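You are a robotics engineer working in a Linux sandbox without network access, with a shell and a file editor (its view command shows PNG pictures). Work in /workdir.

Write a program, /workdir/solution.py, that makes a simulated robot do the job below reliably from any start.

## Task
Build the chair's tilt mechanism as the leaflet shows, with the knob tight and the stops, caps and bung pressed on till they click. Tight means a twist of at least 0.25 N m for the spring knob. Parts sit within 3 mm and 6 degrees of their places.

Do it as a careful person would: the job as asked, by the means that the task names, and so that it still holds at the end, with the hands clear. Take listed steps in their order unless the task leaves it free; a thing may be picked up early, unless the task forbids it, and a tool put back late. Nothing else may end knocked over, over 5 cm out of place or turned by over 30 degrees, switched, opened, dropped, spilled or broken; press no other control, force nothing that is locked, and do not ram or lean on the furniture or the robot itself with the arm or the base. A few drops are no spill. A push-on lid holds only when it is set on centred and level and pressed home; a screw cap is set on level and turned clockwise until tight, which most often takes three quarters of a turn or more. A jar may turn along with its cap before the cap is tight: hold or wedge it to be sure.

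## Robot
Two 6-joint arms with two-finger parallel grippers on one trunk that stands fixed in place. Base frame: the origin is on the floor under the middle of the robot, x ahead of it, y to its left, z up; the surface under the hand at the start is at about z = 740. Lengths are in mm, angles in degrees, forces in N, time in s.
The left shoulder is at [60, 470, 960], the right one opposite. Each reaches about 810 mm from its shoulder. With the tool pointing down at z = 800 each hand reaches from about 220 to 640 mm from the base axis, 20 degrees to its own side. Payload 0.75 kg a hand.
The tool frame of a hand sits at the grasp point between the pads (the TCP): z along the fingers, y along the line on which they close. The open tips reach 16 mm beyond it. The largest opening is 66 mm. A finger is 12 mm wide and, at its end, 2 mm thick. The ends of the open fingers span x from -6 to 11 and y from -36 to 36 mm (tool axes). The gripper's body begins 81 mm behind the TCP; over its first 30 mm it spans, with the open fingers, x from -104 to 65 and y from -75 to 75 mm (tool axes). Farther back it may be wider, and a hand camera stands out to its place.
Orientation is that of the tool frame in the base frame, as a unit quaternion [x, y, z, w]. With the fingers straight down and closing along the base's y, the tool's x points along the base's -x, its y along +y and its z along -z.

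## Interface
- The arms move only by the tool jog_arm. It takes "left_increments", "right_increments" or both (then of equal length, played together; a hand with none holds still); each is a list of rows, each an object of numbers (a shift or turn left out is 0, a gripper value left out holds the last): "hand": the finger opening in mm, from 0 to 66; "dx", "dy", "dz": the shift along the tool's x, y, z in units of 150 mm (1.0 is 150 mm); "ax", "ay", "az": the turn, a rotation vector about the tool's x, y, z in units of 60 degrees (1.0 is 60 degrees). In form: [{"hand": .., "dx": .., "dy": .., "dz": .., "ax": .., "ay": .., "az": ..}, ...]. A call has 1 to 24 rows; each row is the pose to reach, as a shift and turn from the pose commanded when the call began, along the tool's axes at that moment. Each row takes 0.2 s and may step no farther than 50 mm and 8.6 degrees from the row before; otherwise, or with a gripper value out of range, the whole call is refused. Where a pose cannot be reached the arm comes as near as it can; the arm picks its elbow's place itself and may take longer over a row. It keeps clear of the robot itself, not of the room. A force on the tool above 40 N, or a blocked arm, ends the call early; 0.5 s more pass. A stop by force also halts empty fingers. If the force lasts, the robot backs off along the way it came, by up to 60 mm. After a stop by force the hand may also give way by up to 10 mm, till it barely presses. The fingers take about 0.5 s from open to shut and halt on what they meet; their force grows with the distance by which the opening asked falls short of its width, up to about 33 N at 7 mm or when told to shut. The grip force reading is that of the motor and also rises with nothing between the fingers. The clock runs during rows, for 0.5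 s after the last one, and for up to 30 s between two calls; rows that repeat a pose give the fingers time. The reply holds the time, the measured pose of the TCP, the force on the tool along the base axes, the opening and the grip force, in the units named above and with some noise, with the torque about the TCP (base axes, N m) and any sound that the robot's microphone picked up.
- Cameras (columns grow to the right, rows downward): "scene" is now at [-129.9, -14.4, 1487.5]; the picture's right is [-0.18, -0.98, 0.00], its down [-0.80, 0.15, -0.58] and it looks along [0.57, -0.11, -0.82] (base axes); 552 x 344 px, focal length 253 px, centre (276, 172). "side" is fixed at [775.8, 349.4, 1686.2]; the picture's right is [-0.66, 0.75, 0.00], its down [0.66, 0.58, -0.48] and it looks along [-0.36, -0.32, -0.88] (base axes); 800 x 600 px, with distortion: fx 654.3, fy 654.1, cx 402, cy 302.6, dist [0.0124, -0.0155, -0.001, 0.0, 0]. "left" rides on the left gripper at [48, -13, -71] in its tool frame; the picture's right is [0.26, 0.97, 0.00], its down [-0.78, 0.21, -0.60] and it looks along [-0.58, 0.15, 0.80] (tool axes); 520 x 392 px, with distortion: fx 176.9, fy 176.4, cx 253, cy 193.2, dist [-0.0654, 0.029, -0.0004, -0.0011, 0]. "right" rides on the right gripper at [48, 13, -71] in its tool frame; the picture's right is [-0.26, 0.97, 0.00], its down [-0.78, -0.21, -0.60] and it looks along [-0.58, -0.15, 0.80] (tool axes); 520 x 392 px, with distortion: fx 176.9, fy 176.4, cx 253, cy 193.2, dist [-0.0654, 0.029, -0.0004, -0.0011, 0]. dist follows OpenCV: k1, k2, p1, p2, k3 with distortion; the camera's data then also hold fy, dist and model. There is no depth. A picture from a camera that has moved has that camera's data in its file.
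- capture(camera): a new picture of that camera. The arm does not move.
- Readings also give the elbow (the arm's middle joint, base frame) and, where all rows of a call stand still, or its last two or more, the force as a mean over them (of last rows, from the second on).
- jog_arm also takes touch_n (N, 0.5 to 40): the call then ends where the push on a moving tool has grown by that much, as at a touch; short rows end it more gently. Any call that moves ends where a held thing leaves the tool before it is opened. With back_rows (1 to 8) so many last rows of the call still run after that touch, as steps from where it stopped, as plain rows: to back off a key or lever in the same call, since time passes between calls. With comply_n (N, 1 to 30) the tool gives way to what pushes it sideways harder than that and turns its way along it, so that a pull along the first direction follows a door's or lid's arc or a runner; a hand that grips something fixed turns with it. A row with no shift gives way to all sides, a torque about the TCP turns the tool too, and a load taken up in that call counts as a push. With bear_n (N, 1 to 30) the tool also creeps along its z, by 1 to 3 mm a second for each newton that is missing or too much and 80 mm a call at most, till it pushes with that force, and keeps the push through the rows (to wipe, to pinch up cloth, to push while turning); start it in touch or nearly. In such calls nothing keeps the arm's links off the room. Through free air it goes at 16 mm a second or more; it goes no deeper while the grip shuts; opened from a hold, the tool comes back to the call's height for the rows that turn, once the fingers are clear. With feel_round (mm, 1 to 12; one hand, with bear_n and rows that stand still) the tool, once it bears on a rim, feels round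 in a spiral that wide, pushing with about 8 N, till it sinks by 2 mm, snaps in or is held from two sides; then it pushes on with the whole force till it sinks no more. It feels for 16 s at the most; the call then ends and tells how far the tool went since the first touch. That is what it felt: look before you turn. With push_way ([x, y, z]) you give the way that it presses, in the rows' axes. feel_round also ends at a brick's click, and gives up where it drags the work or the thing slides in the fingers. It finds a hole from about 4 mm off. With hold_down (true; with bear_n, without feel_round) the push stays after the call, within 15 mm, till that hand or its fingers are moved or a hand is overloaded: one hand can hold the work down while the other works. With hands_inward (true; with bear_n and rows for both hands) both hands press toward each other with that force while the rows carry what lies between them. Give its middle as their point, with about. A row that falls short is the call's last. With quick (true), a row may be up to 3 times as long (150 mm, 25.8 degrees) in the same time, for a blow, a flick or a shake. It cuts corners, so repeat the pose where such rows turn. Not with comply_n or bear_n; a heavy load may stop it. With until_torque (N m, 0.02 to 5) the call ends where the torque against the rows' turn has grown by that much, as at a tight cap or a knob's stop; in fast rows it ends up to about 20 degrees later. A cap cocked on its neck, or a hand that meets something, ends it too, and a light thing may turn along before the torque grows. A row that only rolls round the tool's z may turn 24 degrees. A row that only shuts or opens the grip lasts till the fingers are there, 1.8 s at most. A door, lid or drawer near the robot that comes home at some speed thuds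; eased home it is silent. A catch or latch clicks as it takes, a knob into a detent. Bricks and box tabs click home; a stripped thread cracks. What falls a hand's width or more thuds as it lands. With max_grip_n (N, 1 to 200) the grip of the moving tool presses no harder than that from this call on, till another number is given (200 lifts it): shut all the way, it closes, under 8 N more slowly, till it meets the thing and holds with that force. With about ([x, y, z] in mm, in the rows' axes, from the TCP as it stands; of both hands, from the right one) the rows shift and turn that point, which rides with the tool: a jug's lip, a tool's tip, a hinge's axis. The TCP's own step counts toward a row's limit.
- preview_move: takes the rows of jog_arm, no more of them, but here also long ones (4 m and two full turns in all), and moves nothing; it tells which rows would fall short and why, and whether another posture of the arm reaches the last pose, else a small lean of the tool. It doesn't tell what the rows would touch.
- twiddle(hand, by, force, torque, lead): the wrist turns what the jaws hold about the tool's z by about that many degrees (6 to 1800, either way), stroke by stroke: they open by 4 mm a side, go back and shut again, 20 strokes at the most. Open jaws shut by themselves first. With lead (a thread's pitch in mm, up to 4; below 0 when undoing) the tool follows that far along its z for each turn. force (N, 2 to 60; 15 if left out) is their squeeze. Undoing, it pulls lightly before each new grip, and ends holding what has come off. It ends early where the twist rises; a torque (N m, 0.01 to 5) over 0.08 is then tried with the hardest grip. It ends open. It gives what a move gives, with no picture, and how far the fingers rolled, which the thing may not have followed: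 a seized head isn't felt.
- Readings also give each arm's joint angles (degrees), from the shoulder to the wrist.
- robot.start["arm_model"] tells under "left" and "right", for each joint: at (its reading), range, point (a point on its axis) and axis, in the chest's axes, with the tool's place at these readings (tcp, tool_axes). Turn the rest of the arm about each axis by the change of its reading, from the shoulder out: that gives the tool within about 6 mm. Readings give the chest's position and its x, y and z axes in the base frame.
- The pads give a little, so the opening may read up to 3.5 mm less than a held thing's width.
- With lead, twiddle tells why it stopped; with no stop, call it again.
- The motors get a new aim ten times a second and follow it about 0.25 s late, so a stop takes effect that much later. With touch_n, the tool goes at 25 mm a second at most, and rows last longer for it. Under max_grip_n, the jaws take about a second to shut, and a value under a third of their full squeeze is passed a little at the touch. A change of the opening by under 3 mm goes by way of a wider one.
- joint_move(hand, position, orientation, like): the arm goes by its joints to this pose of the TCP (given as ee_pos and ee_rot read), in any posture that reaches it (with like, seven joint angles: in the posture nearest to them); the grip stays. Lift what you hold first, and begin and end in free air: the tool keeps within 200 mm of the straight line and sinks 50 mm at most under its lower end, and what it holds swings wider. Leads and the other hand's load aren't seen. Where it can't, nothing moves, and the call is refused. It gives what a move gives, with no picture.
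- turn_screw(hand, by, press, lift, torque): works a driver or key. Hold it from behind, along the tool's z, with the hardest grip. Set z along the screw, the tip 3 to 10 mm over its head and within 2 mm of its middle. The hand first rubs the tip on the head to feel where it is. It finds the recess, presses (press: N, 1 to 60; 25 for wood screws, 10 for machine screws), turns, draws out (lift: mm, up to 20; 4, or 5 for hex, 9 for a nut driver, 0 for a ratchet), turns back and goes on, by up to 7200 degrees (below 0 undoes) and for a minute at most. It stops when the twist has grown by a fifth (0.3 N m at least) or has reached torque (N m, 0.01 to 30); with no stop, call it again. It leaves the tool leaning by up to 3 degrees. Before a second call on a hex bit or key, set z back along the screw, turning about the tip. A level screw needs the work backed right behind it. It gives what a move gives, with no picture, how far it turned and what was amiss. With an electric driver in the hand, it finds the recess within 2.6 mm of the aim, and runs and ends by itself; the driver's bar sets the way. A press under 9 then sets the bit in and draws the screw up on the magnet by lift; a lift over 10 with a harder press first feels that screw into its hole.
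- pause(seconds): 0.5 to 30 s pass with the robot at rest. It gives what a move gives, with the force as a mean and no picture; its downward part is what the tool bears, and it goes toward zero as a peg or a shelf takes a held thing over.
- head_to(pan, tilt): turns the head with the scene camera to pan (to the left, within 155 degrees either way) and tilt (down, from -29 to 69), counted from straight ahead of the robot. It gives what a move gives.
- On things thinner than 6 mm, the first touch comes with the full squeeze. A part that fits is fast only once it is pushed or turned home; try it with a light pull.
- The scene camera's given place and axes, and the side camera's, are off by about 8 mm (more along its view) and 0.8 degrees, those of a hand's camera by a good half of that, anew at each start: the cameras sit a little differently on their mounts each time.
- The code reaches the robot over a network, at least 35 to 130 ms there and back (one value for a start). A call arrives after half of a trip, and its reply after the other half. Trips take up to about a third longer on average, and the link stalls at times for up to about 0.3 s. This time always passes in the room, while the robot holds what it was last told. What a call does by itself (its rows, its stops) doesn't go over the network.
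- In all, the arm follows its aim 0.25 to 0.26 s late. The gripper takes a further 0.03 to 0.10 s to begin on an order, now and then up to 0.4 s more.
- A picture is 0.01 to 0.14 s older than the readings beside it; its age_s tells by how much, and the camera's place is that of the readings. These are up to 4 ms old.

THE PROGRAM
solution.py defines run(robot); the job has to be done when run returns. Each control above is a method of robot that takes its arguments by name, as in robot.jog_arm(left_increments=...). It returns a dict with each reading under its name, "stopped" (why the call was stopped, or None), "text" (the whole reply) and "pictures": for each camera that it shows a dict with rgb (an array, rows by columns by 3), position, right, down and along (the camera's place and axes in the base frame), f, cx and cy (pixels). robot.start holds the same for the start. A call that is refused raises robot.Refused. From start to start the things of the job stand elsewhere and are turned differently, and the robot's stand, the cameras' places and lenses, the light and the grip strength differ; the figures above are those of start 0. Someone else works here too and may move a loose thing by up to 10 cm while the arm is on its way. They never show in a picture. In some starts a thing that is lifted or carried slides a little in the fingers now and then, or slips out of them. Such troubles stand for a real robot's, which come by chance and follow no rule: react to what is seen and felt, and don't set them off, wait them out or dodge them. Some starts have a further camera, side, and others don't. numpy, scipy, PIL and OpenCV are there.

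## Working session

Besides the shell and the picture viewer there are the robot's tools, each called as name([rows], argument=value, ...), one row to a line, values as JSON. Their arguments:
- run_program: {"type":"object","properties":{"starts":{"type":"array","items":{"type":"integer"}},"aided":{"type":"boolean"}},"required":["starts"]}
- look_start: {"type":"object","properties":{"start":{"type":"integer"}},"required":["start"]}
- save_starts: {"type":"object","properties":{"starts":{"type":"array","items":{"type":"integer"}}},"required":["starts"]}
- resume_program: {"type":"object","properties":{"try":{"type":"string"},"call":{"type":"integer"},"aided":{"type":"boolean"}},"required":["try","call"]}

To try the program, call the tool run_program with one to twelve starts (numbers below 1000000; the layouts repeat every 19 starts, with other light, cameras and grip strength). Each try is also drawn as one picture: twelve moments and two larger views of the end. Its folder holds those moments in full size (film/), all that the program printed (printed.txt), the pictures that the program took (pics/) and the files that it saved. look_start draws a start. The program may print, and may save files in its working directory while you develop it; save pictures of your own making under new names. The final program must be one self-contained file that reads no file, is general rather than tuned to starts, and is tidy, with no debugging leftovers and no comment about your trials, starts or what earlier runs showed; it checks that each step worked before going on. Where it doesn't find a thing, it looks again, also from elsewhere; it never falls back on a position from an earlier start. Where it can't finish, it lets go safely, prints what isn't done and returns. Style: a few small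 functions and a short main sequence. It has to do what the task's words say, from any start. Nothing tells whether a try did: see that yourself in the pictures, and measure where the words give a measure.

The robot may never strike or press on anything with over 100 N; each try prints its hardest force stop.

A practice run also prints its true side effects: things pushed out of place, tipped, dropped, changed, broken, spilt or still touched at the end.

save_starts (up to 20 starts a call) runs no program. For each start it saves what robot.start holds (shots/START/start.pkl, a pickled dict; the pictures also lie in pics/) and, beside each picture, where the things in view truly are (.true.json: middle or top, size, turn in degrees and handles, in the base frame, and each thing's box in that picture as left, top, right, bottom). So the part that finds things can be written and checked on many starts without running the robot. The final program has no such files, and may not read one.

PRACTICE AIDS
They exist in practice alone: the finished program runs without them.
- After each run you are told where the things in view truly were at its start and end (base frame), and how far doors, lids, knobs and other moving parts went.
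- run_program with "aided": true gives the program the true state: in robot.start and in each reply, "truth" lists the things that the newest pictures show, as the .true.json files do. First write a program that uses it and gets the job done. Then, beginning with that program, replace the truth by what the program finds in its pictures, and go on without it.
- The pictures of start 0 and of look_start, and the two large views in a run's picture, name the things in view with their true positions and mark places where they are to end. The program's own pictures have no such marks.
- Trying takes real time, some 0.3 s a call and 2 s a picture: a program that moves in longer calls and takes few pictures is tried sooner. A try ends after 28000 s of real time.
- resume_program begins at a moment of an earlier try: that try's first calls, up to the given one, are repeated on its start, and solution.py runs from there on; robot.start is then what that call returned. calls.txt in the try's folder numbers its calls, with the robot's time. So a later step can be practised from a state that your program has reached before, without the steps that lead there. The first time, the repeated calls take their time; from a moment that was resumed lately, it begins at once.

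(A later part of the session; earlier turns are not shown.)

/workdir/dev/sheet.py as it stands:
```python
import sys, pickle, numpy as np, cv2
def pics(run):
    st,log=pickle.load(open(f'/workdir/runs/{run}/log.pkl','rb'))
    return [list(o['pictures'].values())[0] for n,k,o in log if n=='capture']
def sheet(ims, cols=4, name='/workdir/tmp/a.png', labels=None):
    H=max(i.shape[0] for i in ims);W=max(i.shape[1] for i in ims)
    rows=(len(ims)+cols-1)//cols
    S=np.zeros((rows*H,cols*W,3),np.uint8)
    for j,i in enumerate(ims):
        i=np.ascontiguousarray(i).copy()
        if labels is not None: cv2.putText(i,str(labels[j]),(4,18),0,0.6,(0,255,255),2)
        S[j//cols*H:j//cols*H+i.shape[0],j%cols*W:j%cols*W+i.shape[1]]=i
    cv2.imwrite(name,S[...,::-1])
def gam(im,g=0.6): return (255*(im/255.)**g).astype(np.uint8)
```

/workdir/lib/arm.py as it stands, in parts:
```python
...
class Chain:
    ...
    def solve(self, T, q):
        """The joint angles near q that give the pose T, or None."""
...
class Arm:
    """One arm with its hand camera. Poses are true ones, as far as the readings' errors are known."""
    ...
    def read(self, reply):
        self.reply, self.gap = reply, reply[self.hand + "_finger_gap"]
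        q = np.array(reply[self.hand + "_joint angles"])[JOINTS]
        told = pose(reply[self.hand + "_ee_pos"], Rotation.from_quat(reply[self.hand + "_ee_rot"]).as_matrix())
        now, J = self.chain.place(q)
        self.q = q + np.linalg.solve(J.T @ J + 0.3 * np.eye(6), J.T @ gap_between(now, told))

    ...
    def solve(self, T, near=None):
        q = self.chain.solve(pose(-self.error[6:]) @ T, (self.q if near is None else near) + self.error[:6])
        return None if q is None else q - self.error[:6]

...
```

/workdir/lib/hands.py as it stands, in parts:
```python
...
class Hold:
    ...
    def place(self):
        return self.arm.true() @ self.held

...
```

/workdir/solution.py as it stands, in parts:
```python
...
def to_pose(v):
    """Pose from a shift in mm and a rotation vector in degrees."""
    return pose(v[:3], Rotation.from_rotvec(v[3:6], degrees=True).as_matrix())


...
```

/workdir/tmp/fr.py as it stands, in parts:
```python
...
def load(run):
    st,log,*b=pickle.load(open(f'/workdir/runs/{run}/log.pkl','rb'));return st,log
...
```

```bash
cd /workdir; cat runs/030_start15/out.txt | cut -c1-150; tail -5 runs/030_start15/printed.txt
```

```text
===== bush left 5.984655823515361 [  8.74   0.    29.86 155.88   0.   -90.  ]
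brace right 2.0895705768962585 (62, 40, 4) 150 0
   plate [-0.35 -0.99  0.22  0.17 -0.17 -0.22] (83, 91) [0.34 0.27 0.78 0.38 0.3  0.18]
   braced [ 0.16 -0.5  -0.11 -0.48  0.29 -0.16] [1.7, 1.8, 28.0]
   refine bush [ 3.48 -0.52  0.21 -0.    0.   -0.91] (86, 99) [0.09]
grasp bush off [ 0.27  0.52 -0.51  0.03 -0.11 -0.05]
   gap 22.3 22.3 []
   plate [-0.    0.18 -0.1   0.29  0.33  0.32] (143, 160) [0.17 0.2  0.25 0.13 0.25 0.06]
   refine bush [ 0.87  0.62 -0.79 -0.12  0.31  0.21] (64, 78) [0.16]
   plate [-0.37  0.39 -0.29  0.03  0.33 -0.02] (123, 146) [0.19 0.37 0.3  0.23 0.3  0.08]
   refine bush [ 1.    0.45 -1.   -0.09  0.15  0.17] (61, 74) [0.37]
     offered [-0.04 -0.51 18.98 -0.12  0.31 -0.43] [5.6, -4.6, -5.2] [] #253
     peck [ 0.96 -0.34 13.6   0.09 -0.16 -0.05] [-5.3, 6.3, 2.9] [] #254
     urge 2.0 2 [ 0.75 -0.94 13.08  0.07  0.08  0.41] [-5.1, 8.6, 1.2] [] #255
     urge 2.0 4 [ 0.15 -0.96 12.64  0.11  0.18  0.27] [-3.9, 8.2, 2.0] [] #256
     urge 2.0 6 [-0.25 -1.08 12.34  0.13  0.23  0.24] [-4.0, 11.2, 1.4] [] #257
     urge 2.0 7 [-0.3  -1.18 10.67  0.29  0.01  0.15] [-4.5, 11.0, -0.4] [] #258
     urge 2.0 8 [-0.25 -1.1   9.32  0.62  0.06  0.15] [-4.0, 11.5, -0.9] [] #259
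     urge 4.0 2 [-0.03 -1.36  6.09  0.22 -0.29  0.14] [-4.4, 7.4, 1.5] [] #260
     urge 8.0 2 [-0.25 -0.75  0.41  0.19 -0.06  0.11] [-7.2, 11.4, 3.6] [] #261
     urge 2.4 2 [-0.26 -0.7   0.4   0.06 -0.02  0.01] [-7.3, 12.0, 3.7] [] #262
     urge 1.5 4 [-0.26 -0.74  0.45  0.32  0.15  0.24] [-4.9, 10.0, 2.1] [] #263
     urge 1.5 7 [-0.28 -0.9   0.37  0.02  0.17  0.15] [-5.0, 14.0, 2.5] [] #264
     urge 1.5 9 [-0.27 -0.84  0.27  0.01  0.11  0.22] [-5.4, 16.8, 4.6] [] #265
     urge 1.5 12 [-0.36 -0.78  0.27  0.15  0.09  0.28] [-4.0, 17.8, 2.9] [] #266
     urge 1.5 14 [ 0.08 -1.03 -0.3   0.29 -0.01  0.41] [-6.5, 21.3, 3.7] [] #267
   plate [ 0.19 -0.27  0.17  0.17  0.42  0.11] (90, 112) [0.26 0.47 0.32 0.27 0.23 0.14]
   refine bush [ 0.01  0.37 -0.5   0.03 -0.   -0.05] (15, 19) [0.06]
     seen [-1.76 -0.6   0.55  0.49 -0.22  0.52] [6.0, -7.3, -1.8] [] #269
   plate [-0.4   0.33 -0.41  0.05  0.3  -0.09] (142, 163) [0.24 0.35 0.37 0.3  0.2  0.14]
TRUE bush [-43.82 -10.    30.  ] 145.0 94 [757.0, 782.0] plate [386.0, -42.0, 786.0] -82.0
TRUE bush [213.14 -71.36  36.  ] 172.0 91 [764.0, 788.0] plate [386.0, -42.0, 786.0] -82.0
CHECKPOINT 273 bush
===== bush right 5.498076138216462 [  7.94   0.    30.59 159.66   0.   -83.11]
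brace left 3.10099330156829 (-62, 18, 4) 210 0
   plate [-0.04 -0.24 -0.01  0.26 -0.   -0.1 ] (106, 143) [0.2  0.49 0.48 0.24 0.19 0.14]
   braced [-1.54 -1.42  0.76  0.12  0.43 -0.09] [-8.6, 9.4, 24.6]
   refine bush [ 2.79  1.37  0.24 -0.01  0.   -0.26] (87, 101) [0.16]
grasp bush off [-0.19 -0.33  0.96  0.12 -0.23 -0.07]
   gap 22.3 22.3 []
   plate [ 1.46  0.4   0.41  0.22 -0.39 -0.02] (129, 147) [0.18 0.22 0.25 0.15 0.23 0.07]
   refine bush [ 1.1  -0.26 -0.39  0.07  0.42 -0.1 ] (58, 81) [0.24]
   plate [-0.09 -0.08  0.31  0.16 -0.43 -0.01] (128, 147) [0.2  0.27 0.27 0.18 0.25 0.07]
   refine bush [ 1.07 -0.18 -0.62  0.04  0.35 -0.06] (56, 79) [0.36]
     offered [ 0.61 -0.25 19.64  0.01  0.24  0.03] [5.7, 3.5, -4.7] [] #298
     peck [-1.95  1.28 14.17  0.13  0.09 -0.12] [-4.8, -4.5, 1.8] [] #299
     urge 2.0 2 [-1.42 -0.15 12.6  -0.13 -0.14  0.23] [-1.5, -4.5, 4.9] [] #300
     urge 2.0 4 [-1.43 -0.27 12.51 -0.4  -0.12 -0.02] [-1.7, -8.2, 3.9] [] #301
     urge 2.0 6 [-1.53 -0.35 12.45 -0.39  0.01 -0.04] [-4.0, -12.1, 4.7] [] #302
     peck [-1.05  2.12 14.12 -0.09  0.37 -0.18] [-3.9, -4.2, 0.9] [] #303
     urge 2.0 2 [-0.75  0.76 12.63 -0.46  0.18 -0.06] [-0.6, -4.3, 2.3] [] #304
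     urge 2.0 4 [-0.48  0.31 11.06 -0.68  0.06  0.07] [-1.8, -5.3, 1.2] [] #305
     urge 2.0 6 [-0.34  0.43  8.48 -0.91 -0.15  0.01] [-1.2, -5.9, 0.7] [] #306
     urge 4.0 2 [-0.44  0.48  4.93 -0.26  0.15  0.09] [-3.1, -5.2, 0.9] [] #307
     urge 6.9 2 [-0.34  0.48  0.33 -0.39  0.11  0.27] [-2.9, -7.3, 2.9] [] #308
     urge 2.3 2 [-0.44  0.42  0.24 -0.3   0.12  0.28] [-5.0, -8.8, 3.9] [] #309
     urge 1.5 4 [-0.56  0.5   0.17 -0.22  0.17  0.04] [-5.8, -11.4, 5.7] [] #310
     urge 1.5 7 [-0.59  0.44  0.09 -0.1   0.2   0.2 ] [-1.4, -11.5, 4.4] [] #311
     urge 1.5 9 [-0.53  0.39 -0.05 -0.13  0.    0.04] [-2.6, -14.2, 3.7] [] #312
     urge 1.5 12 [-0.63  0.28 -0.14 -0.13 -0.    0.04] [1.8, -14.1, 5.2] [] #313
     urge 1.5 14 [-0.87  0.23 -0.23 -0.22  0.06  0.01] [-3.4, -20.6, 5.8] [] #314
   plate [ 0.27  0.5   0.36 -0.16 -0.4   0.04] (74, 97) [0.22 0.5  0.32 0.3  0.29 0.18]
   refine bush [ 0.3  -0.12 -0.2  -0.    0.16  0.  ] (27, 45) [0.11]
     seen [-1.03  0.47  0.39 -0.11  0.04  0.45] [3.0, 2.1, -0.8] [] #316
   plate [ 0.07 -0.23  0.09  0.02 -0.47 -0.06] (144, 162) [0.25 0.27 0.35 0.24 0.15 0.12]
TRUE bush [-43.82 -10.    30.  ] 150.0 94 [757.0, 782.0] plate [386.0, -42.0, 786.0] -82.0
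TRUE bush [ 43.02 -10.08  30.  ] 184.0 94 [757.0, 782.0] plate [386.0, -42.0, 786.0] -82.0
CHECKPOINT 320 bush
===== pin right 1.9639058561087601 [  6.31   0.    89.6  163.14   0.   -76.07]
   refine pin [ 3.1   2.3  -0.04 -0.07  0.   -0.53] (221, 230) [0.09]
grasp pin off [-0.92  0.09  0.41  0.16  0.07  0.3 ]
   gap 8.8 8.8 []
   plate [-1.37  0.78 -0.04  0.22 -0.25 -0.19] (117, 119) [1.07 1.39 1.23 0.42 0.38 0.33]
   refine pin [ 0.11 -0.14 -1.17  0.04  0.29 -0.05] (163, 184) [-0.04]
   plate [ 0.55 -0.16  0.28  0.25 -0.32  0.04] (137, 142) [0.37 0.26 0.42 0.23 0.35 0.17]
   refine pin [ 0.13 -0.21 -1.   -0.03  0.37  0.04] (162, 181) [-0.08]
     offered [ -1.02  -0.07 126.48  -0.34  -0.15  -0.15] [-0.9, -0.2, 1.8] [] #337
     peck [ -2.19   1.25 122.65  -0.22   0.19  -0.31] [-2.9, -3.0, 0.6] [] #338
     urge 2.0 2 [ -0.82   0.96 118.46  -0.59  -0.19  -0.38] [-3.3, -2.4, 1.7] [] #339
     urge 2.0 4 [  0.97   1.69 113.71  -0.25  -0.36  -0.22] [-3.9, -4.1, 1.4] [] #340
     urge 4.0 2 [  0.29   1.22 110.71  -0.68  -0.14  -0.65] [-2.3, -2.3, -0.5] [] #341
     urge 8.0 2 [  0.9    1.18 104.27  -0.52   0.03  -0.31] [-3.3, -5.1, 1.1] [] #342
     urge 8.0 2 [ 0.79  1.41 97.77 -0.31  0.04 -0.21] [-2.4, -3.6, 1.8] [] #343
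     urge 8.0 2 [ 0.74  1.6  90.91 -0.43  0.07 -0.32] [-2.4, -4.6, 0.8] [] #344
     urge 8.0 2 [ 0.93  1.56 85.45 -0.29  0.08 -0.27] [-3.9, -4.3, 1.2] [] #345
     urge 8.0 2 [ 0.82  1.12 79.51 -0.38  0.13 -0.43] [-2.7, -4.3, 0.3] [] #346
     urge 8.0 2 [ 0.63  1.33 73.01 -0.23  0.13 -0.35] [-3.4, -4.5, 2.2] [] #347
     urge 8.0 2 [ 0.42  1.53 66.19 -0.21  0.13 -0.38] [-3.4, -4.5, 1.8] [] #348
     urge 8.0 2 [ 0.81  1.26 58.86 -0.32  0.01  0.13] [0.6, -2.0, 0.1] [] #349
     urge 4.9 2 [ 0.47  1.1  56.78 -0.33  0.03  0.12] [-4.6, -4.2, 0.4] [] #350
     urge 1.5 4 [ 0.48  1.31 54.08 -0.32  0.08 -0.03] [-2.9, -4.9, 0.6] [] #351
     urge 1.0 2 [-0.1   1.24 53.79 -0.44  0.24 -0.23] [-2.8, -3.4, 1.4] [] #352
   plate [ 0.81 -0.78  0.39  0.12 -0.38  0.12] (109, 127) [0.2  0.28 0.29 0.19 0.26 0.08]
   refine pin [ 0.11 -0.2  -0.71 -0.26 -0.41  0.31] (67, 72) [0.05]
regrip 18.5
   plate [-0.64  0.08  0.46  0.43 -0.26 -0.2 ] (141, 153) [0.32 0.22 0.37 0.19 0.34 0.12]
   refine pin [ 1.96 -0.03  0.41 -0.57 -0.36  0.67] (76, 108) [0.12]
     urge 4.0 2 [-0.66 -0.92 48.39 -0.12 -0.22 -0.1 ] [-4.7, -5.2, 5.1] [] #360
     urge 8.0 2 [ 1.97 -0.92 39.3  -0.08 -0.35 -0.14] [-3.8, -3.1, 1.9] [] #361
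     urge 8.0 2 [ 3.25 -0.51 30.37 -0.07 -0.26 -0.22] [-5.3, -4.2, 0.1] [] #362
     urge 8.0 2 [ 2.94 -0.58 22.77 -0.14 -0.08 -0.17] [-2.5, -3.1, 1.0] [] #363
     urge 8.0 2 [ 2.88 -0.6  15.79 -0.09 -0.09 -0.29] [-4.5, -4.3, 1.3] [] #364
     urge 8.0 2 [ 2.8  -0.65  8.21 -0.07 -0.07 -0.33] [-4.1, -4.7, 1.4] [] #365
     urge 8.0 2 [ 2.72 -0.72  2.4  -0.13 -0.04 -0.38] [-5.7, -7.6, 3.4] [] #366
     urge 4.4 2 [ 2.05 -1.06  2.25 -0.15  0.1  -0.37] [-5.4, -9.4, 3.1] [] #367
     urge 1.5 4 [ 1.4  -1.74  2.01 -0.3   0.22 -0.39] [-4.0, -10.1, 4.0] [] #368
     urge 1.5 7 [ 1.46 -1.37  1.93 -0.11  0.16 -0.26] [-7.1, -14.6, 4.8] [] #369
     urge 1.5 9 [ 1.37 -1.47  1.84 -0.1   0.16 -0.29] [-2.0, -13.1, 3.2] [] #370
     urge 1.5 12 [ 1.4  -1.68  1.64 -0.17  0.15 -0.29] [-2.6, -17.6, 4.1] [] #371
     urge 1.5 14 [ 1.31 -1.58  1.56 -0.09  0.14 -0.27] [-1.6, -19.8, 4.7] [] #372
   plate [ 0.47 -0.01  0.36  0.18 -0.4   0.16] (113, 134) [0.22 0.26 0.31 0.18 0.26 0.09]
   refine pin [ 1.63  0.07  0.27 -0.02 -0.01  0.03] (26, 36) [0.24]
     seen [ 2.47  0.76  2.1   0.58 -0.39 -0.28] [-1.6, -0.8, -1.8] [] #374
   plate [-0.12  0.25  0.58  0.06 -0.28  0.07] (161, 177) [0.27 0.25 0.39 0.23 0.34 0.11]
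TRUE pin [  1.58 -10.32  29.  ] -88.0 90 [760.0, 779.0] plate [386.0, -42.0, 786.0] -82.0
CHECKPOINT 378 pin
===== pin cap left 2.4118894930427364 [  9.48   0.    21.06 151.81   0.   -96.71]
brace right 1.939653351253015 (62, 40, 4) 180 0
   plate [-0.44 -0.59  0.27  0.07 -0.27  0.24] (75, 114) [0.2  0.45 0.48 0.25 0.28 0.19]
   braced [ 0.37  0.34  0.24  0.22 -0.09  0.03] [-4.8, -3.9, 20.3]
   refine pin cap [ 2.98 -1.03 -0.23 -0.01  0.    0.03] (92, 95) [-0.19]
grasp pin cap off [-0.07 -0.45  1.33 -0.11 -0.1  -0.03]
   gap 19.6 19.6 []
   plate [-0.47 -0.49 -0.33  0.31  0.27  0.05] (143, 158) [0.19 0.2  0.32 0.14 0.32 0.06]
   refine pin cap [-0.34  0.29 -0.67 -0.03  0.45  0.07] (53, 54) [0.05]
   plate [ 0.04  0.04 -0.59  0.3   0.34 -0.04] (143, 163) [0.19 0.22 0.28 0.15 0.29 0.06]
   refine pin cap [-0.33  0.3  -0.68 -0.03  0.38  0.07] (53, 56) [0.05]
     offered [-0.26 -0.62 20.48  0.25 -0.13  0.18] [1.2, -0.6, -4.3] [] #405
     peck [-1.61 -3.09 18.09 -0.26 -0.08 -0.09] [-4.6, 6.0, 3.6] [] #406
     urge 2.0 2 [-1.24 -7.55 14.42 -0.28 -0.06  0.02] [-4.5, 4.9, 2.4] [] #407
     urge 2.0 4 [  1.36 -14.14   7.08  -0.72  -0.42  -0.21] [-5.3, 5.8, 2.9] [] #408
     urge 4.0 2 [  3.08 -18.09   1.37  -0.34  -0.16  -0.23] [-5.0, 5.8, 2.2] [] #409
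     urge 3.4 2 [  1.39 -17.79   1.19   0.16   0.44   0.01] [-5.9, 11.6, 3.4] [] #410
     urge 1.5 4 [  1.33 -17.78   1.2    0.09   0.11   0.17] [0.4, 6.9, 3.7] [] #411
     urge 1.5 7 [  1.13 -17.78   1.19   0.1    0.09   0.17] [-3.0, 12.3, 3.9] [] #412
     urge 1.5 9 [  0.77 -17.64   1.13   0.21   0.12   0.05] [-5.2, 17.0, 4.7] [] #413
     urge 1.5 12 [  0.48 -17.66   1.02   0.54   0.19   0.09] [-5.8, 16.9, 4.1] [] #414
     urge 1.5 14 [  0.52 -18.36   0.41   0.37   0.01   0.14] [-6.0, 21.4, 4.5] [] #415
   plate [ 0.22  0.32 -0.34  0.06  0.49  0.22] (106, 127) [0.18 0.29 0.29 0.18 0.27 0.11]
   refine pin cap [-0.51  0.35 -0.85  0.01  0.22 -0.02] (46, 48) [0.09]
     seen [ -1.11 -18.21   0.99   0.49  -0.29  -0.23] [3.7, -4.3, 0.2] [] #417
   plate [-0.54  0.19 -0.19 -0.02  0.23 -0.2 ] (159, 181) [0.22 0.34 0.44 0.28 0.37 0.08]
TRUE pin cap [-65.28 -26.17  15.  ] 106.0 90 [744.0, 765.0] plate [386.0, -42.0, 786.0] -82.0
CHECKPOINT 421 pin cap
===== lever left 2.3575001175042773 [   9.21    0.     92.86  147.45    0.   -103.24]
   refine lever [ 4.09  0.52 -0.18 -0.01 -0.   -0.41] (310, 350) [-0.33]
grasp lever off [-0.54  0.22 -0.07  0.17 -0.21  0.05]
   gap 6.8 6.8 []
   plate [ 0.55 -0.13 -0.1   0.07  0.05  0.05] (79, 80) [0.51 0.69 1.15 0.44 0.47 0.19]
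   refine lever [-0.05 -0.22  0.16 -0.08  0.32  0.23] (59, 106) [0.06]
   plate [ 0.66 -0.18 -0.11  0.12  0.13 -0.05] (104, 104) [0.39 0.64 1.15 0.44 0.45 0.14]
   refine lever [-0.05 -0.19  0.16 -0.09  0.3   0.25] (65, 106) [0.02]
     offered [-0.31 -0.14 73.64 -0.28  0.1  -0.36] [1.1, 0.1, -5.4] [] #435
     peck [-1.79  2.45 68.28  0.28  0.25 -0.05] [-4.6, 7.2, 2.3] [] #436
     urge 2.0 2 [-3.36  2.88 66.7   0.33  0.5   0.17] [-4.4, 9.4, 3.4] [] #437
     urge 2.0 4 [-4.23  2.45 66.57  0.02  0.41  0.09] [-4.1, 9.6, 2.7] [] #438
     urge 2.0 6 [-6.29  2.31 66.02  0.16  0.42  0.22] [-5.1, 14.7, 3.5] [] #439
     urge 2.0 7 [-8.58  2.46 65.95  0.22  0.57  0.35] [-7.4, 17.1, 2.5] [] #440
     peck [ 2.31  1.42 67.34  0.11 -0.01  0.11] [-4.0, 7.2, 0.6] [] #441
     urge 2.0 2 [ 2.4   2.22 66.01  0.15  0.07  0.06] [-3.7, 8.6, 2.4] [] #442
     urge 2.0 4 [-0.24  2.42 65.55  0.06  0.49  0.18] [-6.0, 13.6, 0.5] [] #443
     urge 2.0 6 [-3.32  2.06 65.48  0.14  0.6   0.48] [-6.4, 15.0, 2.2] [] #444
     peck [ 3.27 -1.14 66.66 -0.01  0.21 -0.2 ] [-4.1, 5.3, 0.3] [] #445
     urge 2.0 2 [ 4.16 -1.24 61.65  0.14 -0.2  -0.21] [-3.0, 5.9, 1.9] [] #446
     urge 4.0 2 [ 5.75  0.32 53.4   0.32 -0.39 -0.34] [-4.7, 5.2, 1.3] [] #447
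     urge 8.0 2 [-1.76  1.18 51.8   0.18  1.23  0.15] [-8.2, 16.1, 2.6] [] #448
     urge 1.5 4 [-0.55  1.24 49.76 -0.39  0.32  0.1 ] [-2.6, 10.9, 9.9] [] #449
     urge 3.0 2 [-0.85  1.62 49.76 -0.16  0.45  0.14] [-8.2, 17.2, 8.0] [] #450
     urge 1.5 5 [-1.16  1.68 49.66 -0.2   0.65  0.11] [-9.8, 19.5, 9.0] [] #451
     urge 1.5 7 [-1.08  1.58 49.47 -0.3   0.59  0.15] [-9.4, 20.8, 9.2] [] #452
     urge 1.5 10 [-0.29  1.25 46.74 -0.13  0.03 -0.1 ] [-7.9, 19.6, 3.9] [] #453
     urge 3.0 8 [-0.84  1.53 46.55 -0.04  0.38 -0.12] [-9.5, 21.5, 6.7] [] #454
     urge 1.5 10 [-0.94  0.65 45.42 -0.07  0.34  0.17] [-8.9, 20.3, 5.3] [] #455
     urge 1.5 13 [-0.19 -0.28 42.41 -0.19  0.02  0.06] [-7.6, 21.3, 2.7] [] #456
     urge 3.0 11 [-0.08 -0.8  38.49 -0.19 -0.09  0.02] [-8.4, 20.2, 2.0] [] #457
     urge 6.0 9 [-0.88 -1.32 34.42 -0.25  0.58  0.08] [-11.7, 24.0, 6.8] [] #458
     urge 8.0 7 [-1.19 -2.21 29.96 -0.54  0.37 -0.12] [-9.9, 24.0, 8.9] [] #459
     urge 1.5 9 [-1.26 -2.09 29.5  -0.29  0.4   0.03] [-5.9, 17.1, 5.2] [] #460
     urge 1.5 12 [-0.28 -3.45 25.48 -0.39 -0.03 -0.22] [-8.8, 21.2, 3.8] [] #461
     urge 3.0 10 [-0.78 -4.82 21.66 -0.33  0.23 -0.19] [-8.3, 20.7, 2.3] [] #462
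     urge 6.0 8 [-1.17 -5.01 17.44 -0.44  0.42 -0.28] [-9.8, 22.6, 6.9] [] #463
     urge 8.0 6 [-2.57 -5.51 11.75 -0.5   0.9  -0.2 ] [-10.7, 23.5, 7.7] [] #464
     urge 8.0 4 [-2.7  -5.34  8.51 -0.52  0.91 -0.17] [-12.0, 26.0, 14.0] [] #465
     urge 1.5 6 [-2.83 -5.36  8.45 -0.52  0.91 -0.04] [-9.3, 22.2, 11.8] [] #466
     urge 1.5 9 [-2.27 -6.13  7.65 -0.83  0.62 -0.06] [-5.8, 18.5, 7.7] [] #467
     urge 1.5 11 [-2.24 -5.81  7.45 -0.54  0.61 -0.  ] [-7.2, 21.2, 5.7] [] #468
     urge 1.5 14 [-0.95 -6.99  3.83 -0.35 -0.07 -0.15] [-5.1, 21.0, 3.5] [] #469
     urge 3.0 12 [-1.04 -7.21  3.59 -0.33 -0.02 -0.05] [-10.9, 27.7, 4.7] [] #470
     urge 1.5 14 [-1.45 -7.95  1.97 -0.41  0.18 -0.15] [-10.1, 27.4, 3.3] [] #471
     urge 3.0 12 [-1.54 -8.52 -0.79 -0.37  0.19 -0.18] [-10.2, 28.7, 5.8] [] #472
     urge 1.2 10 [-2.08 -8.73 -1.01 -0.38  0.46 -0.18] [-11.7, 28.7, 6.6] [] #473
     urge 1.0 13 [-2.02 -8.91 -1.08 -0.36  0.48 -0.12] [-10.5, 28.4, 8.8] [] #474
     urge 1.0 15 [-1.24 -9.66 -2.77 -0.32  0.14 -0.18] [-9.2, 26.3, 4.0] [] #475
   plate [ 2.66 -2.46  0.12 -0.08  0.01 -0.4 ] (4, 80) [0.52 0.94 1.26 0.49 0.49 0.74]
   refine lever [ 0.21  0.37 -0.36 -0.03  0.06  0.07] (5, 22) [0.01]
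     seen [-2.24 -7.72 -0.33 -0.06  0.81 -0.64] [1.9, -0.6, -0.7] [] #477
   plate [-2.08 -0.66 -0.45  0.11  0.05 -2.39] (11, 169) [0.56 0.9  1.17 0.48 0.45 0.47]
TRUE lever [-108.73  -32.05   28.  ] -19.0 77 [739.0, 798.0] plate [382.0, -76.0, 786.0] -65.0
CHECKPOINT 481 lever
===== lever cap right 2.380856770243261 [  7.94   0.    22.59 159.66   0.   -83.11]
brace left 2.8600260450207653 (-62, -88, 4) 0 0
   plate [ 3.74 -1.45 -0.05  0.02  0.03  1.27] (11, 96) [1.11 0.84 1.19 0.46 0.49 0.81]
   braced [-0.27  0.87 -3.06 -0.27 -0.05 -0.16] [-1.1, 0.0, 18.4]
   refine lever cap [ 5.84 -8.35 -0.23 -0.   -0.    0.08] (73, 84) [-0.15]
grasp lever cap off [-0.7  -0.96 -0.38  0.31  0.05  0.17]
   gap 23.0 23.0 []
    hold.arm.travel(hold.tool(seat, entry + 12))
    ~~~~~~~~~~~~~~~^^^^^^^^^^^^^^^^^^^^^^^^^^^^^
  File "solution.py", line 639, in travel
    raise Trouble("the %s arm was stopped" % self.hand)
<run_path>.Trouble: the right arm was stopped
```

```bash
cd /workdir; python show.py 030_start15; python show.py 030_start15 377,404,434,476 2 0,300,40,460
```

```text
[(235, 'r'), (240, 'l*'), (248, 'l*'), (252, 'l*'), (268, 'l*'), (272, 'l*'), (278, 'l'), (283, 'r*'), (294, 'r*'), (297, 'r*'), (315, 'r*'), (319, 'r*'), (321, 'r*'), (332, 'r*'), (336, 'r*'), (352, 'r*'), (358, 'r*'), (373, 'r*'), (377, 'r*'), (383, 'r'), (390, 'l*'), (399, 'l*'), (404, 'l*'), (416, 'l*'), (420, 'l*'), (422, 'l*'), (431, 'l*'), (434, 'l*'), (476, 'l*'), (480, 'l*'), (487, 'l'), (493, 'r*')]
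```

View /workdir/tmp/a.png

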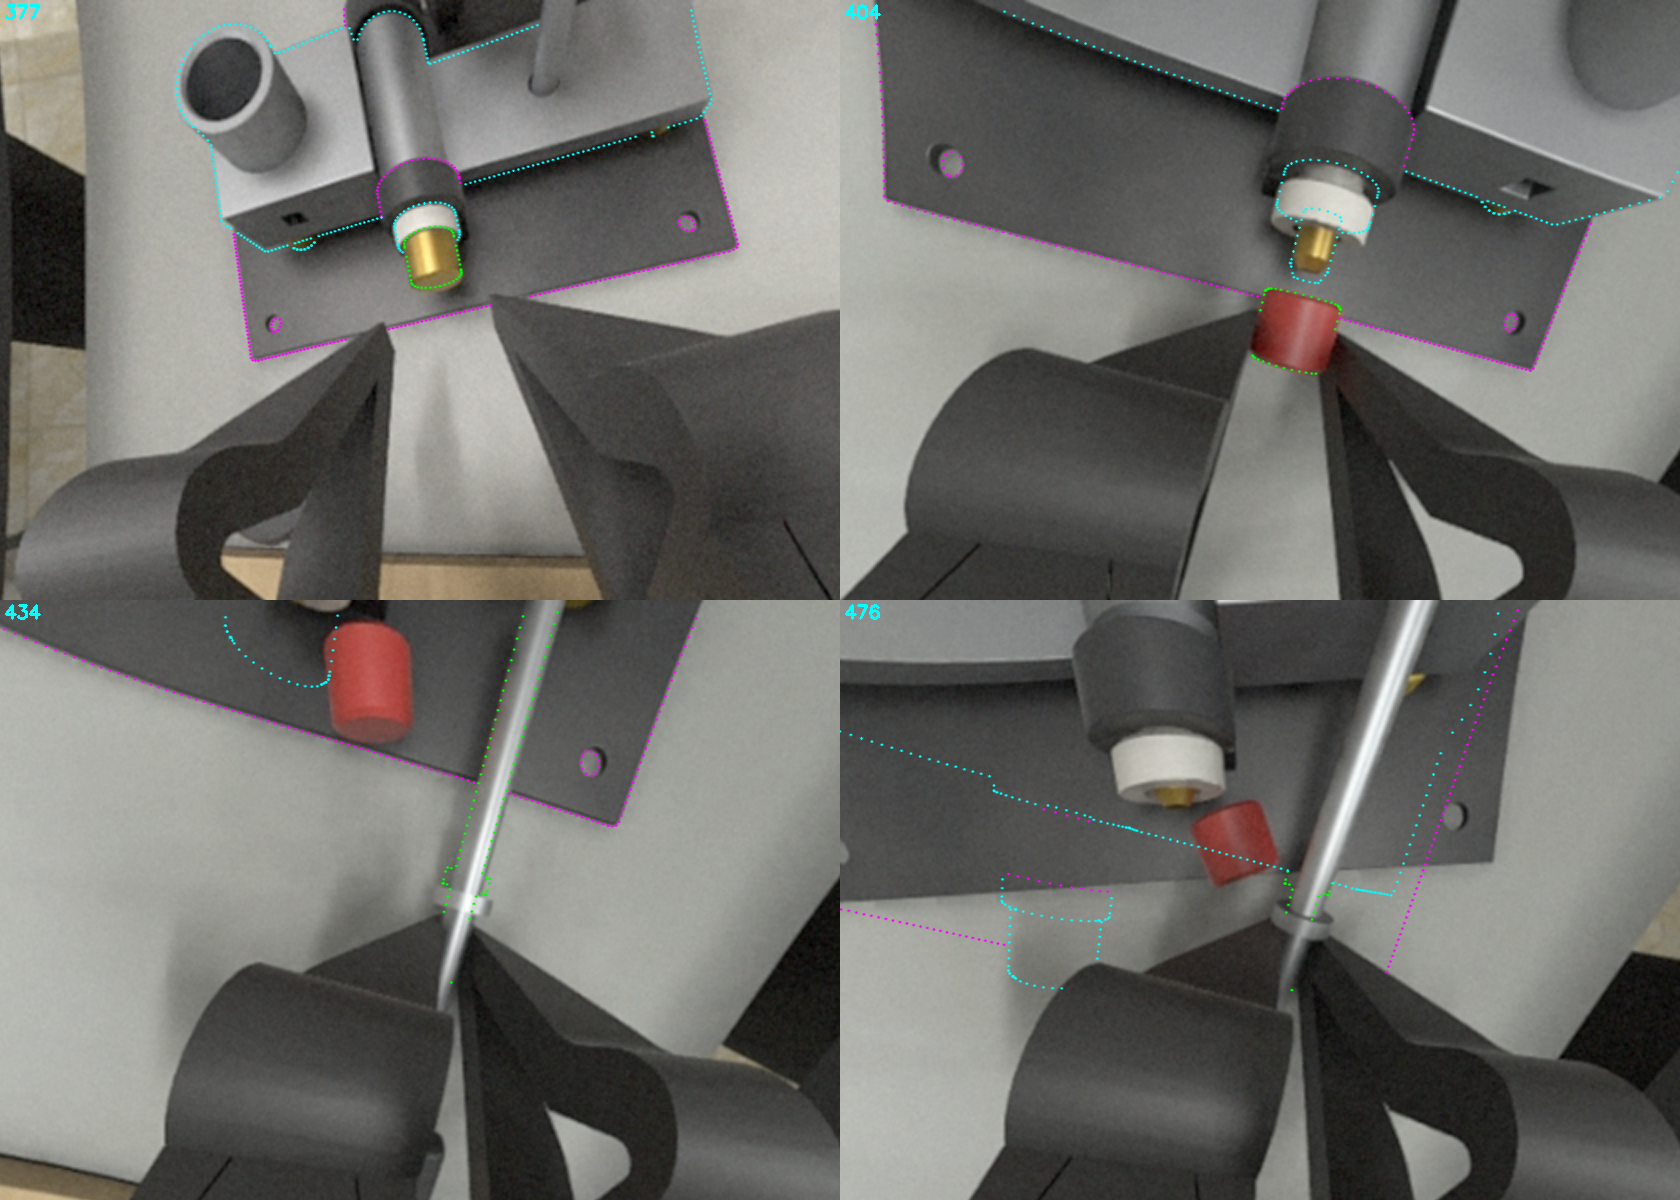

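```bash
cd /workdir; cat > tmp/jl.py <<'E'
import sys;sys.path.insert(0,'/workdir/lib')
from dbg import *
run=sys.argv[1];st,log,base=pickle.load(open(f'/workdir/runs/{run}/log.pkl','rb'))
h=sys.argv[2];a,b=int(sys.argv[3]),int(sys.argv[4])
S=pickle.load(open('/workdir/shots/15/start.pkl','rb'))
class R: start=S
arm=Arm(R,h);last=None
for i in range(a,b+1):
    n,k,o=log[i-base-1]
    if n!='jog_arm' or h+'_increments' not in k: continue
    arm.read(o);q=arm.q.copy()
    if last is not None:
        r=k[h+'_increments'][-1];v=np.array([r[x] for x in('dx','dy','dz','ax','ay','az')])*(150,150,150,60,60,60)
        T,J=arm.chain.place(last);d=np.linalg.solve(J,np.r_[T[:3,:3]@v[:3],T[:3,:3]@v[3:]])
        print(i,'cmd',d,'act',q-last,np.array(o[h+'_ft_force']))
    else: print(q)
    last=q
E
python tmp/jl.py 030_start15 left 400 411; python tmp/jl.py 030_start15 left 249 256;  python show.py 030_start15 422,431 2 0,392,40,460
```

```text
[ 46.34  36.79  95.83  29.61  31.38 124.25]
402 cmd [ 0.3  -0.34  0.75  0.87 -0.1  -0.69] act [ 0.19  0.02  0.15  1.04 -0.39 -0.55] [ 2.9 -2.8  0.1]
403 cmd [ 0.17 -0.55 -0.73 -0.26  0.31  0.49] act [ 0.11  0.03 -0.07 -0.21  0.6   0.05] [ 0.5  0.  -3.1]
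404 cmd [ 0.09 -0.34 -0.01  0.3  -0.37  0.05] act [ 0.18 -0.01 -0.01  0.49 -0.35  0.07] [ 1.2 -0.6 -4.3]
406 cmd [ 0.42  2.09 -1.52 -1.23  0.79  1.22] act [ 0.43  0.27 -0.22 -0.28 -0.19  0.05] [-4.6  6.   3.6]
407 cmd [ 0.58 -0.32  0.7   0.63 -0.83 -0.31] act [ 0.69  0.08 -0.26 -0.37  0.03  1.02] [-4.5  4.9  2.4]
408 cmd [ 1.09 -0.06 -0.33 -0.24 -0.32  1.08] act [ 1.11  0.   -0.49 -0.4  -0.16  0.97] [-5.3  5.8  2.9]
409 cmd [ 0.96  0.39 -1.07 -1.64  0.57  2.65] act [ 0.93  0.19 -0.92 -1.66  0.38  2.77] [-5.   5.8  2.2]
410 cmd [ 0.75  0.12 -0.66 -0.8   0.24  1.49] act [ 0.12  0.36 -0.57 -1.11  0.56  1.67] [-5.9 11.6  3.4]
411 cmd [ 0.3  -0.1   0.17  0.6  -0.57 -0.5 ] act [-0.14 -0.01  0.18  0.91 -0.2  -0.95] [0.4 6.9 3.7]
[ 45.98  37.84  95.85  40.04  28.55 114.94]
251 cmd [ 0.35 -1.55  1.04  0.98 -0.41 -0.95] act [ 0.51 -0.06  0.22  1.06 -0.66 -0.67] [ 5.9 -6.  -3.7]
252 cmd [-0.   -0.14  0.02  0.04  0.46 -0.08] act [ 0.04 -0.2   0.05 -0.3   0.34 -0.02] [ 5.6 -4.6 -5.2]
254 cmd [ 0.23  2.2  -2.36 -0.32  0.6   1.14] act [ 0.18  0.53 -1.06  0.44  0.35  0.28] [-5.3  6.3  2.9]
255 cmd [ 0.48 -0.14 -0.32 -0.08 -0.01  0.4 ] act [-0.    0.18 -0.46 -0.42  0.71  0.66] [-5.1  8.6  1.2]
256 cmd [ 0.48 -0.06 -0.19  0.18 -0.18  0.11] act [ 0.11  0.09 -0.09 -0.37 -0.14  0.38] [-3.9  8.2  2. ]
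```

View /workdir/tmp/a.png

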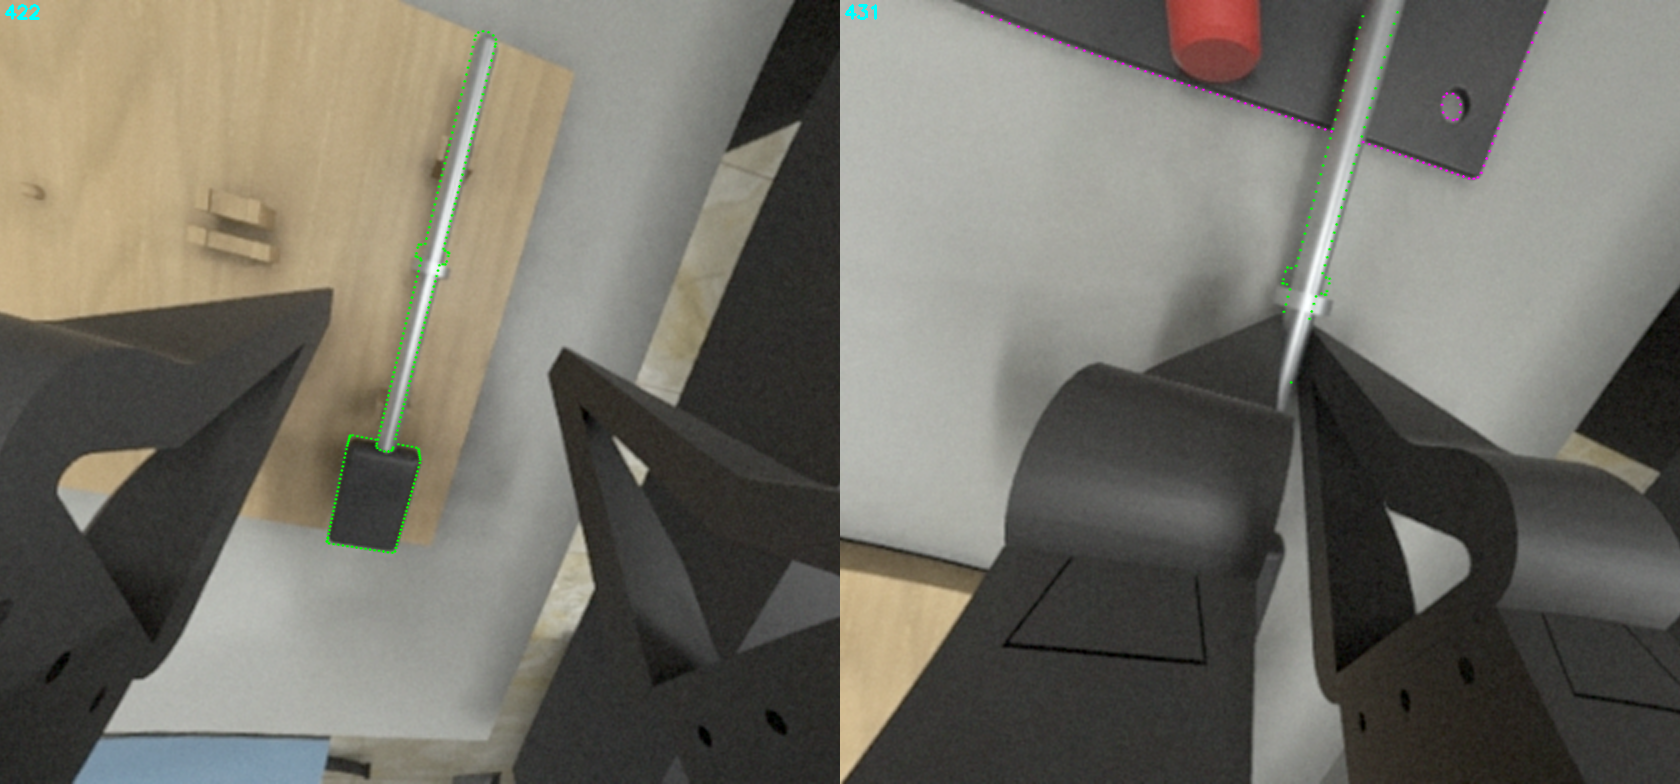

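```bash
cd /workdir; cat > tmp/lead.py <<'E'
import sys,pickle,runpy
sys.path.insert(0,'/workdir/lib')
from dbg import *
def table(run,aim0):
    st,log,base=pickle.load(open(f'/workdir/runs/{run}/log.pkl','rb'))
    S=pickle.load(open('/workdir/shots/15/start.pkl','rb'))
    class R: start=S
    out=[]
    for h in('left','right'):
        arm=Arm(R,h);aim=aim0[h];arm.read(st);last=arm.q
        for i,(n,k,o) in enumerate(log):
            if n!='jog_arm' or h+'_increments' not in k: continue
            T0=arm.chain.place(aim)[0];A=[aim]
            for r in k[h+'_increments']:
                v=np.array([r[x] for x in('dx','dy','dz','ax','ay','az')])*(150,150,150,60,60,60)
                A.append(arm.chain.solve(T0@to_pose(v),A[-1]))
            if o['stopped']: break
            aim=A[-1];arm.read(o)
            out.append((h,i+base+1,np.array(A),arm.q.copy(),last,np.array(o[h+'_ft_force'])));last=arm.q.copy()
    return out
if __name__=='__main__':
    g=runpy.run_path('/workdir/solution.py')
    class R: start=pickle.load(open('/workdir/shots/15/start.pkl','rb')); Refused=Exception
    b=g['restore'](g['Tap'](R()))['bench']
    t=table(sys.argv[1],{a.hand:a.aim for a in b.arms});pickle.dump(t,open('/workdir/tmp/lead.pkl','wb'))
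    for h,i,A,q,last,f in t:
        if h==sys.argv[2] and int(sys.argv[3])<=i<=int(sys.argv[4]): print(i,len(A),'off',A[-1]-q,'moved',q-last)
E
python tmp/lead.py 030_start15 left 391 410; python tmp/lead.py 030_start15 left 241 256
```

```text
392 3 off [ 0.53  0.2  -0.11 -2.87 -1.28  2.13] moved [ 2.4   3.06  0.04  1.62 -4.49 -0.22]
393 3 off [ 0.55  0.37  0.33 -2.9  -1.31  2.39] moved [ 0.87  2.25  0.64  1.61 -2.39 -1.79]
394 3 off [ 0.27  0.06 -0.28 -2.88 -1.07  2.91] moved [ 0.36  0.47 -0.56 -0.03 -0.02 -0.07]
395 4 off [ 0.13 -0.13  0.71 -2.86 -1.21  2.32] moved [ 0.61  1.5   0.07  1.24 -1.55 -0.62]
396 2 off [ 0.12 -0.17  0.78 -3.39 -1.33  2.69] moved [ 0.    0.05 -0.06  0.53  0.12 -0.37]
397 3 off [ 0.12 -0.17  0.78 -3.39 -1.33  2.69] moved [0. 0. 0. 0. 0. 0.]
398 6 off [ 0.19 -1.19 -0.12 -2.9  -0.75  2.4 ] moved [ 0.25 -5.89 -0.68 -3.78  4.82  5.62]
399 21 off [ 0.06  1.21  1.23 -1.12 -0.85  0.88] moved [ 50.32  21.25 -27.17  -6.99 -18.37  61.74]
401 3 off [ 0.54  1.19  0.33 -0.99 -0.61  1.26] moved [ 0.44  0.03 -1.87 -2.29  1.04  3.23]
402 3 off [ 0.65  0.84  0.91 -1.14 -0.33  1.1 ] moved [ 0.19  0.02  0.15  1.04 -0.39 -0.55]
403 3 off [ 0.73  0.28  0.21 -1.19 -0.61  1.54] moved [ 0.11  0.03 -0.07 -0.21  0.6   0.05]
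404 3 off [ 0.65 -0.05  0.21 -1.41 -0.64  1.55] moved [ 0.18 -0.01 -0.01  0.49 -0.35  0.07]
406 7 off [ 0.6   1.8  -1.17 -2.31  0.41  2.69] moved [ 0.43  0.27 -0.22 -0.28 -0.19  0.05]
407 5 off [ 0.5   1.42 -0.22 -1.35 -0.44  1.41] moved [ 0.69  0.08 -0.26 -0.37  0.03  1.02]
408 5 off [ 0.47  1.39 -0.11 -1.21 -0.57  1.54] moved [ 1.11  0.   -0.49 -0.4  -0.16  0.97]
409 5 off [ 0.49  1.64 -0.32 -1.15 -0.3   1.37] moved [ 0.93  0.19 -0.92 -1.66  0.38  2.77]
410 5 off [ 1.12  1.42 -0.44 -0.82 -0.58  1.17] moved [ 0.12  0.36 -0.57 -1.11  0.56  1.67]
242 3 off [ 0.38  0.08  0.36 -2.48 -1.55  1.76] moved [ 1.98  3.37 -0.86  1.67 -2.44 -1.39]
243 3 off [ 0.34 -0.08  1.24 -2.55 -1.64  2.26] moved [ 1.24  2.13  0.23  2.04 -2.19 -2.02]
244 4 off [ 0.22  0.26  1.08 -2.37 -1.6   1.83] moved [ 0.95  0.97  0.19  1.28 -1.45 -0.37]
245 2 off [ 0.16  0.14  1.05 -2.27 -1.54  1.76] moved [ 0.06  0.12  0.03 -0.1  -0.06  0.07]
246 3 off [ 0.16  0.12  1.06 -2.27 -1.54  1.77] moved [-0.    0.02 -0.01  0.    0.   -0.01]
247 6 off [ 0.38 -0.88  0.14 -2.51 -1.25  2.2 ] moved [ 0.08 -6.07 -0.32 -4.95  4.24  6.82]
248 19 off [ 0.07  1.35  0.58 -1.3  -0.54  1.3 ] moved [ 40.17  20.75 -26.7   -4.64 -19.18  49.52]
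250 3 off [ 0.65  1.33  0.04 -0.93 -0.73  1.19] moved [ 0.1   0.42 -2.5  -3.1   1.26  4.64]
251 3 off [ 0.52 -0.14  0.82 -1.03 -0.48  0.93] moved [ 0.51 -0.06  0.22  1.06 -0.66 -0.67]
252 3 off [ 0.48 -0.08  0.79 -0.68 -0.37  0.86] moved [ 0.04 -0.2   0.05 -0.3   0.34 -0.02]
254 7 off [ 0.51  1.6  -0.54 -1.41 -0.1   1.69] moved [ 0.18  0.53 -1.06  0.44  0.35  0.28]
255 5 off [ 0.99  1.3  -0.41 -1.07 -0.8   1.42] moved [-0.    0.18 -0.46 -0.42  0.71  0.66]
256 5 off [ 1.36  1.16 -0.53 -0.53 -0.83  1.16] moved [ 0.11  0.09 -0.09 -0.37 -0.14  0.38]
```

```bash
cd /workdir; cat > tmp/l2.py <<'E'
import sys,pickle
sys.path.insert(0,'/workdir/lib')
from dbg import *
t=pickle.load(open('tmp/lead.pkl','rb'))
st,log,base=pickle.load(open(f'/workdir/runs/030_start15/log.pkl','rb'))
for h,i,A,q,last,f in t:
    if i in (404,406,407):
        o=log[i-base-1][2]
        print(i,o['time_s'],'q',q,o['left_joint angles'],o['left_ee_pos'],o['left_ee_rot'],o['left_ft_torque']);print(A-last)
print(log[406-base-1][2]['text'][:1500])
print(log[406-base-1][1])
E
python tmp/l2.py
```

```text
404 566.3 q [ 46.81  36.83  95.91  30.93  31.24 123.82] [46.8, 36.8, 0.0, 95.9, 30.9, 31.2, 123.8] [372.1, 59.6, 779.5] [0.756, -0.618, 0.147, 0.157] [0.0, 0.02, 0.01]
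[[ 0.73  0.28  0.21 -1.19 -0.61  1.54]
 [ 0.82 -0.06  0.2  -0.92 -0.99  1.62]
 [ 0.82 -0.06  0.2  -0.92 -0.99  1.62]]
406 568.3 q [ 47.25  37.1   95.69  30.65  31.05 123.86] [47.3, 37.1, 0.0, 95.7, 30.6, 31.1, 123.9] [370.2, 57.0, 778.1] [0.753, -0.622, 0.148, 0.156] [-0.01, 0.01, -0.06]
[[ 0.65 -0.05  0.21 -1.41 -0.64  1.55]
 [ 0.79  1.52 -0.21 -2.01 -0.27  1.88]
 [ 0.34  1.53 -0.3  -2.05 -0.17  1.86]
 [ 0.83  1.71 -0.66 -2.23 -0.04  2.15]
 [ 0.94  1.89 -1.02 -2.41  0.09  2.44]
 [ 1.04  2.07 -1.38 -2.59  0.22  2.73]
 [ 1.04  2.07 -1.38 -2.59  0.22  2.73]]
407 569.7 q [ 47.94  37.18  95.43  30.27  31.08 124.88] [48.0, 37.2, 0.0, 95.5, 30.3, 31.0, 124.9] [366.4, 52.8, 778.4] [0.753, -0.622, 0.146, 0.156] [-0.01, 0.05, -0.06]
[[ 0.6   1.8  -1.17 -2.31  0.41  2.69]
 [ 0.8   1.7  -0.94 -2.11  0.14  2.6 ]
 [ 0.99  1.6  -0.71 -1.92 -0.14  2.52]
 [ 1.19  1.5  -0.48 -1.73 -0.41  2.43]
 [ 1.19  1.5  -0.48 -1.73 -0.41  2.43]]
time_s: 568.3
left_ee_pos: [370.2, 57.0, 778.1]
left_ee_rot: [0.753, -0.622, 0.148, 0.156]
left_ft_force: [-4.6, 6.0, 3.6]
left_ft_torque: [-0.01, 0.01, -0.06]
left_finger_gap: 19.6
left_grasp_force: 33.1
left_joint angles: [47.3, 37.1, 0.0, 95.7, 30.6, 31.1, 123.9]
left_elbow: [215.0, 302.0, 1162.9]
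right_ee_pos: [437.8, -92.0, 759.2]
right_ee_rot: [-0.013, 1.0, 0.001, 0.02]
right_ft_force: [-1.7, -2.2, 21.2]
right_ft_torque: [-0.01, 0.25, -0.01]
right_finger_gap: 0.0
right_grasp_force: 22.8
right_joint angles: [45.6, 49.9, 0.0, 69.8, -1.7, 58.6, 45.0]
right_elbow: [247.9, -279.1, 1107.0]
left joints allow a turn about the tool's z of: [300.0, -50.0]
chest position: [-0.4, 0.0, 959.9]
chest axes: [[1.0, 0.0, 0.0003], [0.0, 1.0, 0.0], [-0.0003, 0.0, 1.0]]
head pan, tilt: [5.6, 63.3]
{'left_increments': [{'dx': -0.05237699826536679, 'dy': 0.014903265640563934, 'dz': 0.06929335291481493, 'ax': -0.011899024614141985, 'ay': -0.024193255021506897, 'az': 0.00057976039385564}, {'dx': -0.06016063878327638, 'dy': -0.009726803275681277, 'dz': 0.062321482785120376, 'ax': -0.00933817828079849, 'ay': -0.023737335425945714, 'az': -0.005218920167658339}, {'dx': -0.04243806944154168, 'dy': 0.011379377574282899, 'dz': 0.0721115528260945, 'ax': -0.012089177903717734, 'ay': -0.024219755729674254, 'az': 0.0007092952943530817}, {'dx': -0.03360892254532094, 'dy': 0.011736837170927477, 'dz': 0.07655867373268545, 'ax': -0.012183656376759177, 'ay': -0.02433923319768562, 'az': 0.0007874722287875161}, {'dx': -0.0247776841052602, 'dy': 0.012094972039092985, 'dz': 0.08100630263303477, 'ax': -0.012278605584433527, 'ay': -0.024457679020508535, 'az': 0.0008665748792789698}, {'dx': -0.0247776841052602, 'dy': 0.012094972039092985, 'dz': 0.08100630263303477, 'ax': -0.012278605584433527, 'ay': -0.024457679020508535, 'az': 0.0008665748792789698}]}
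```

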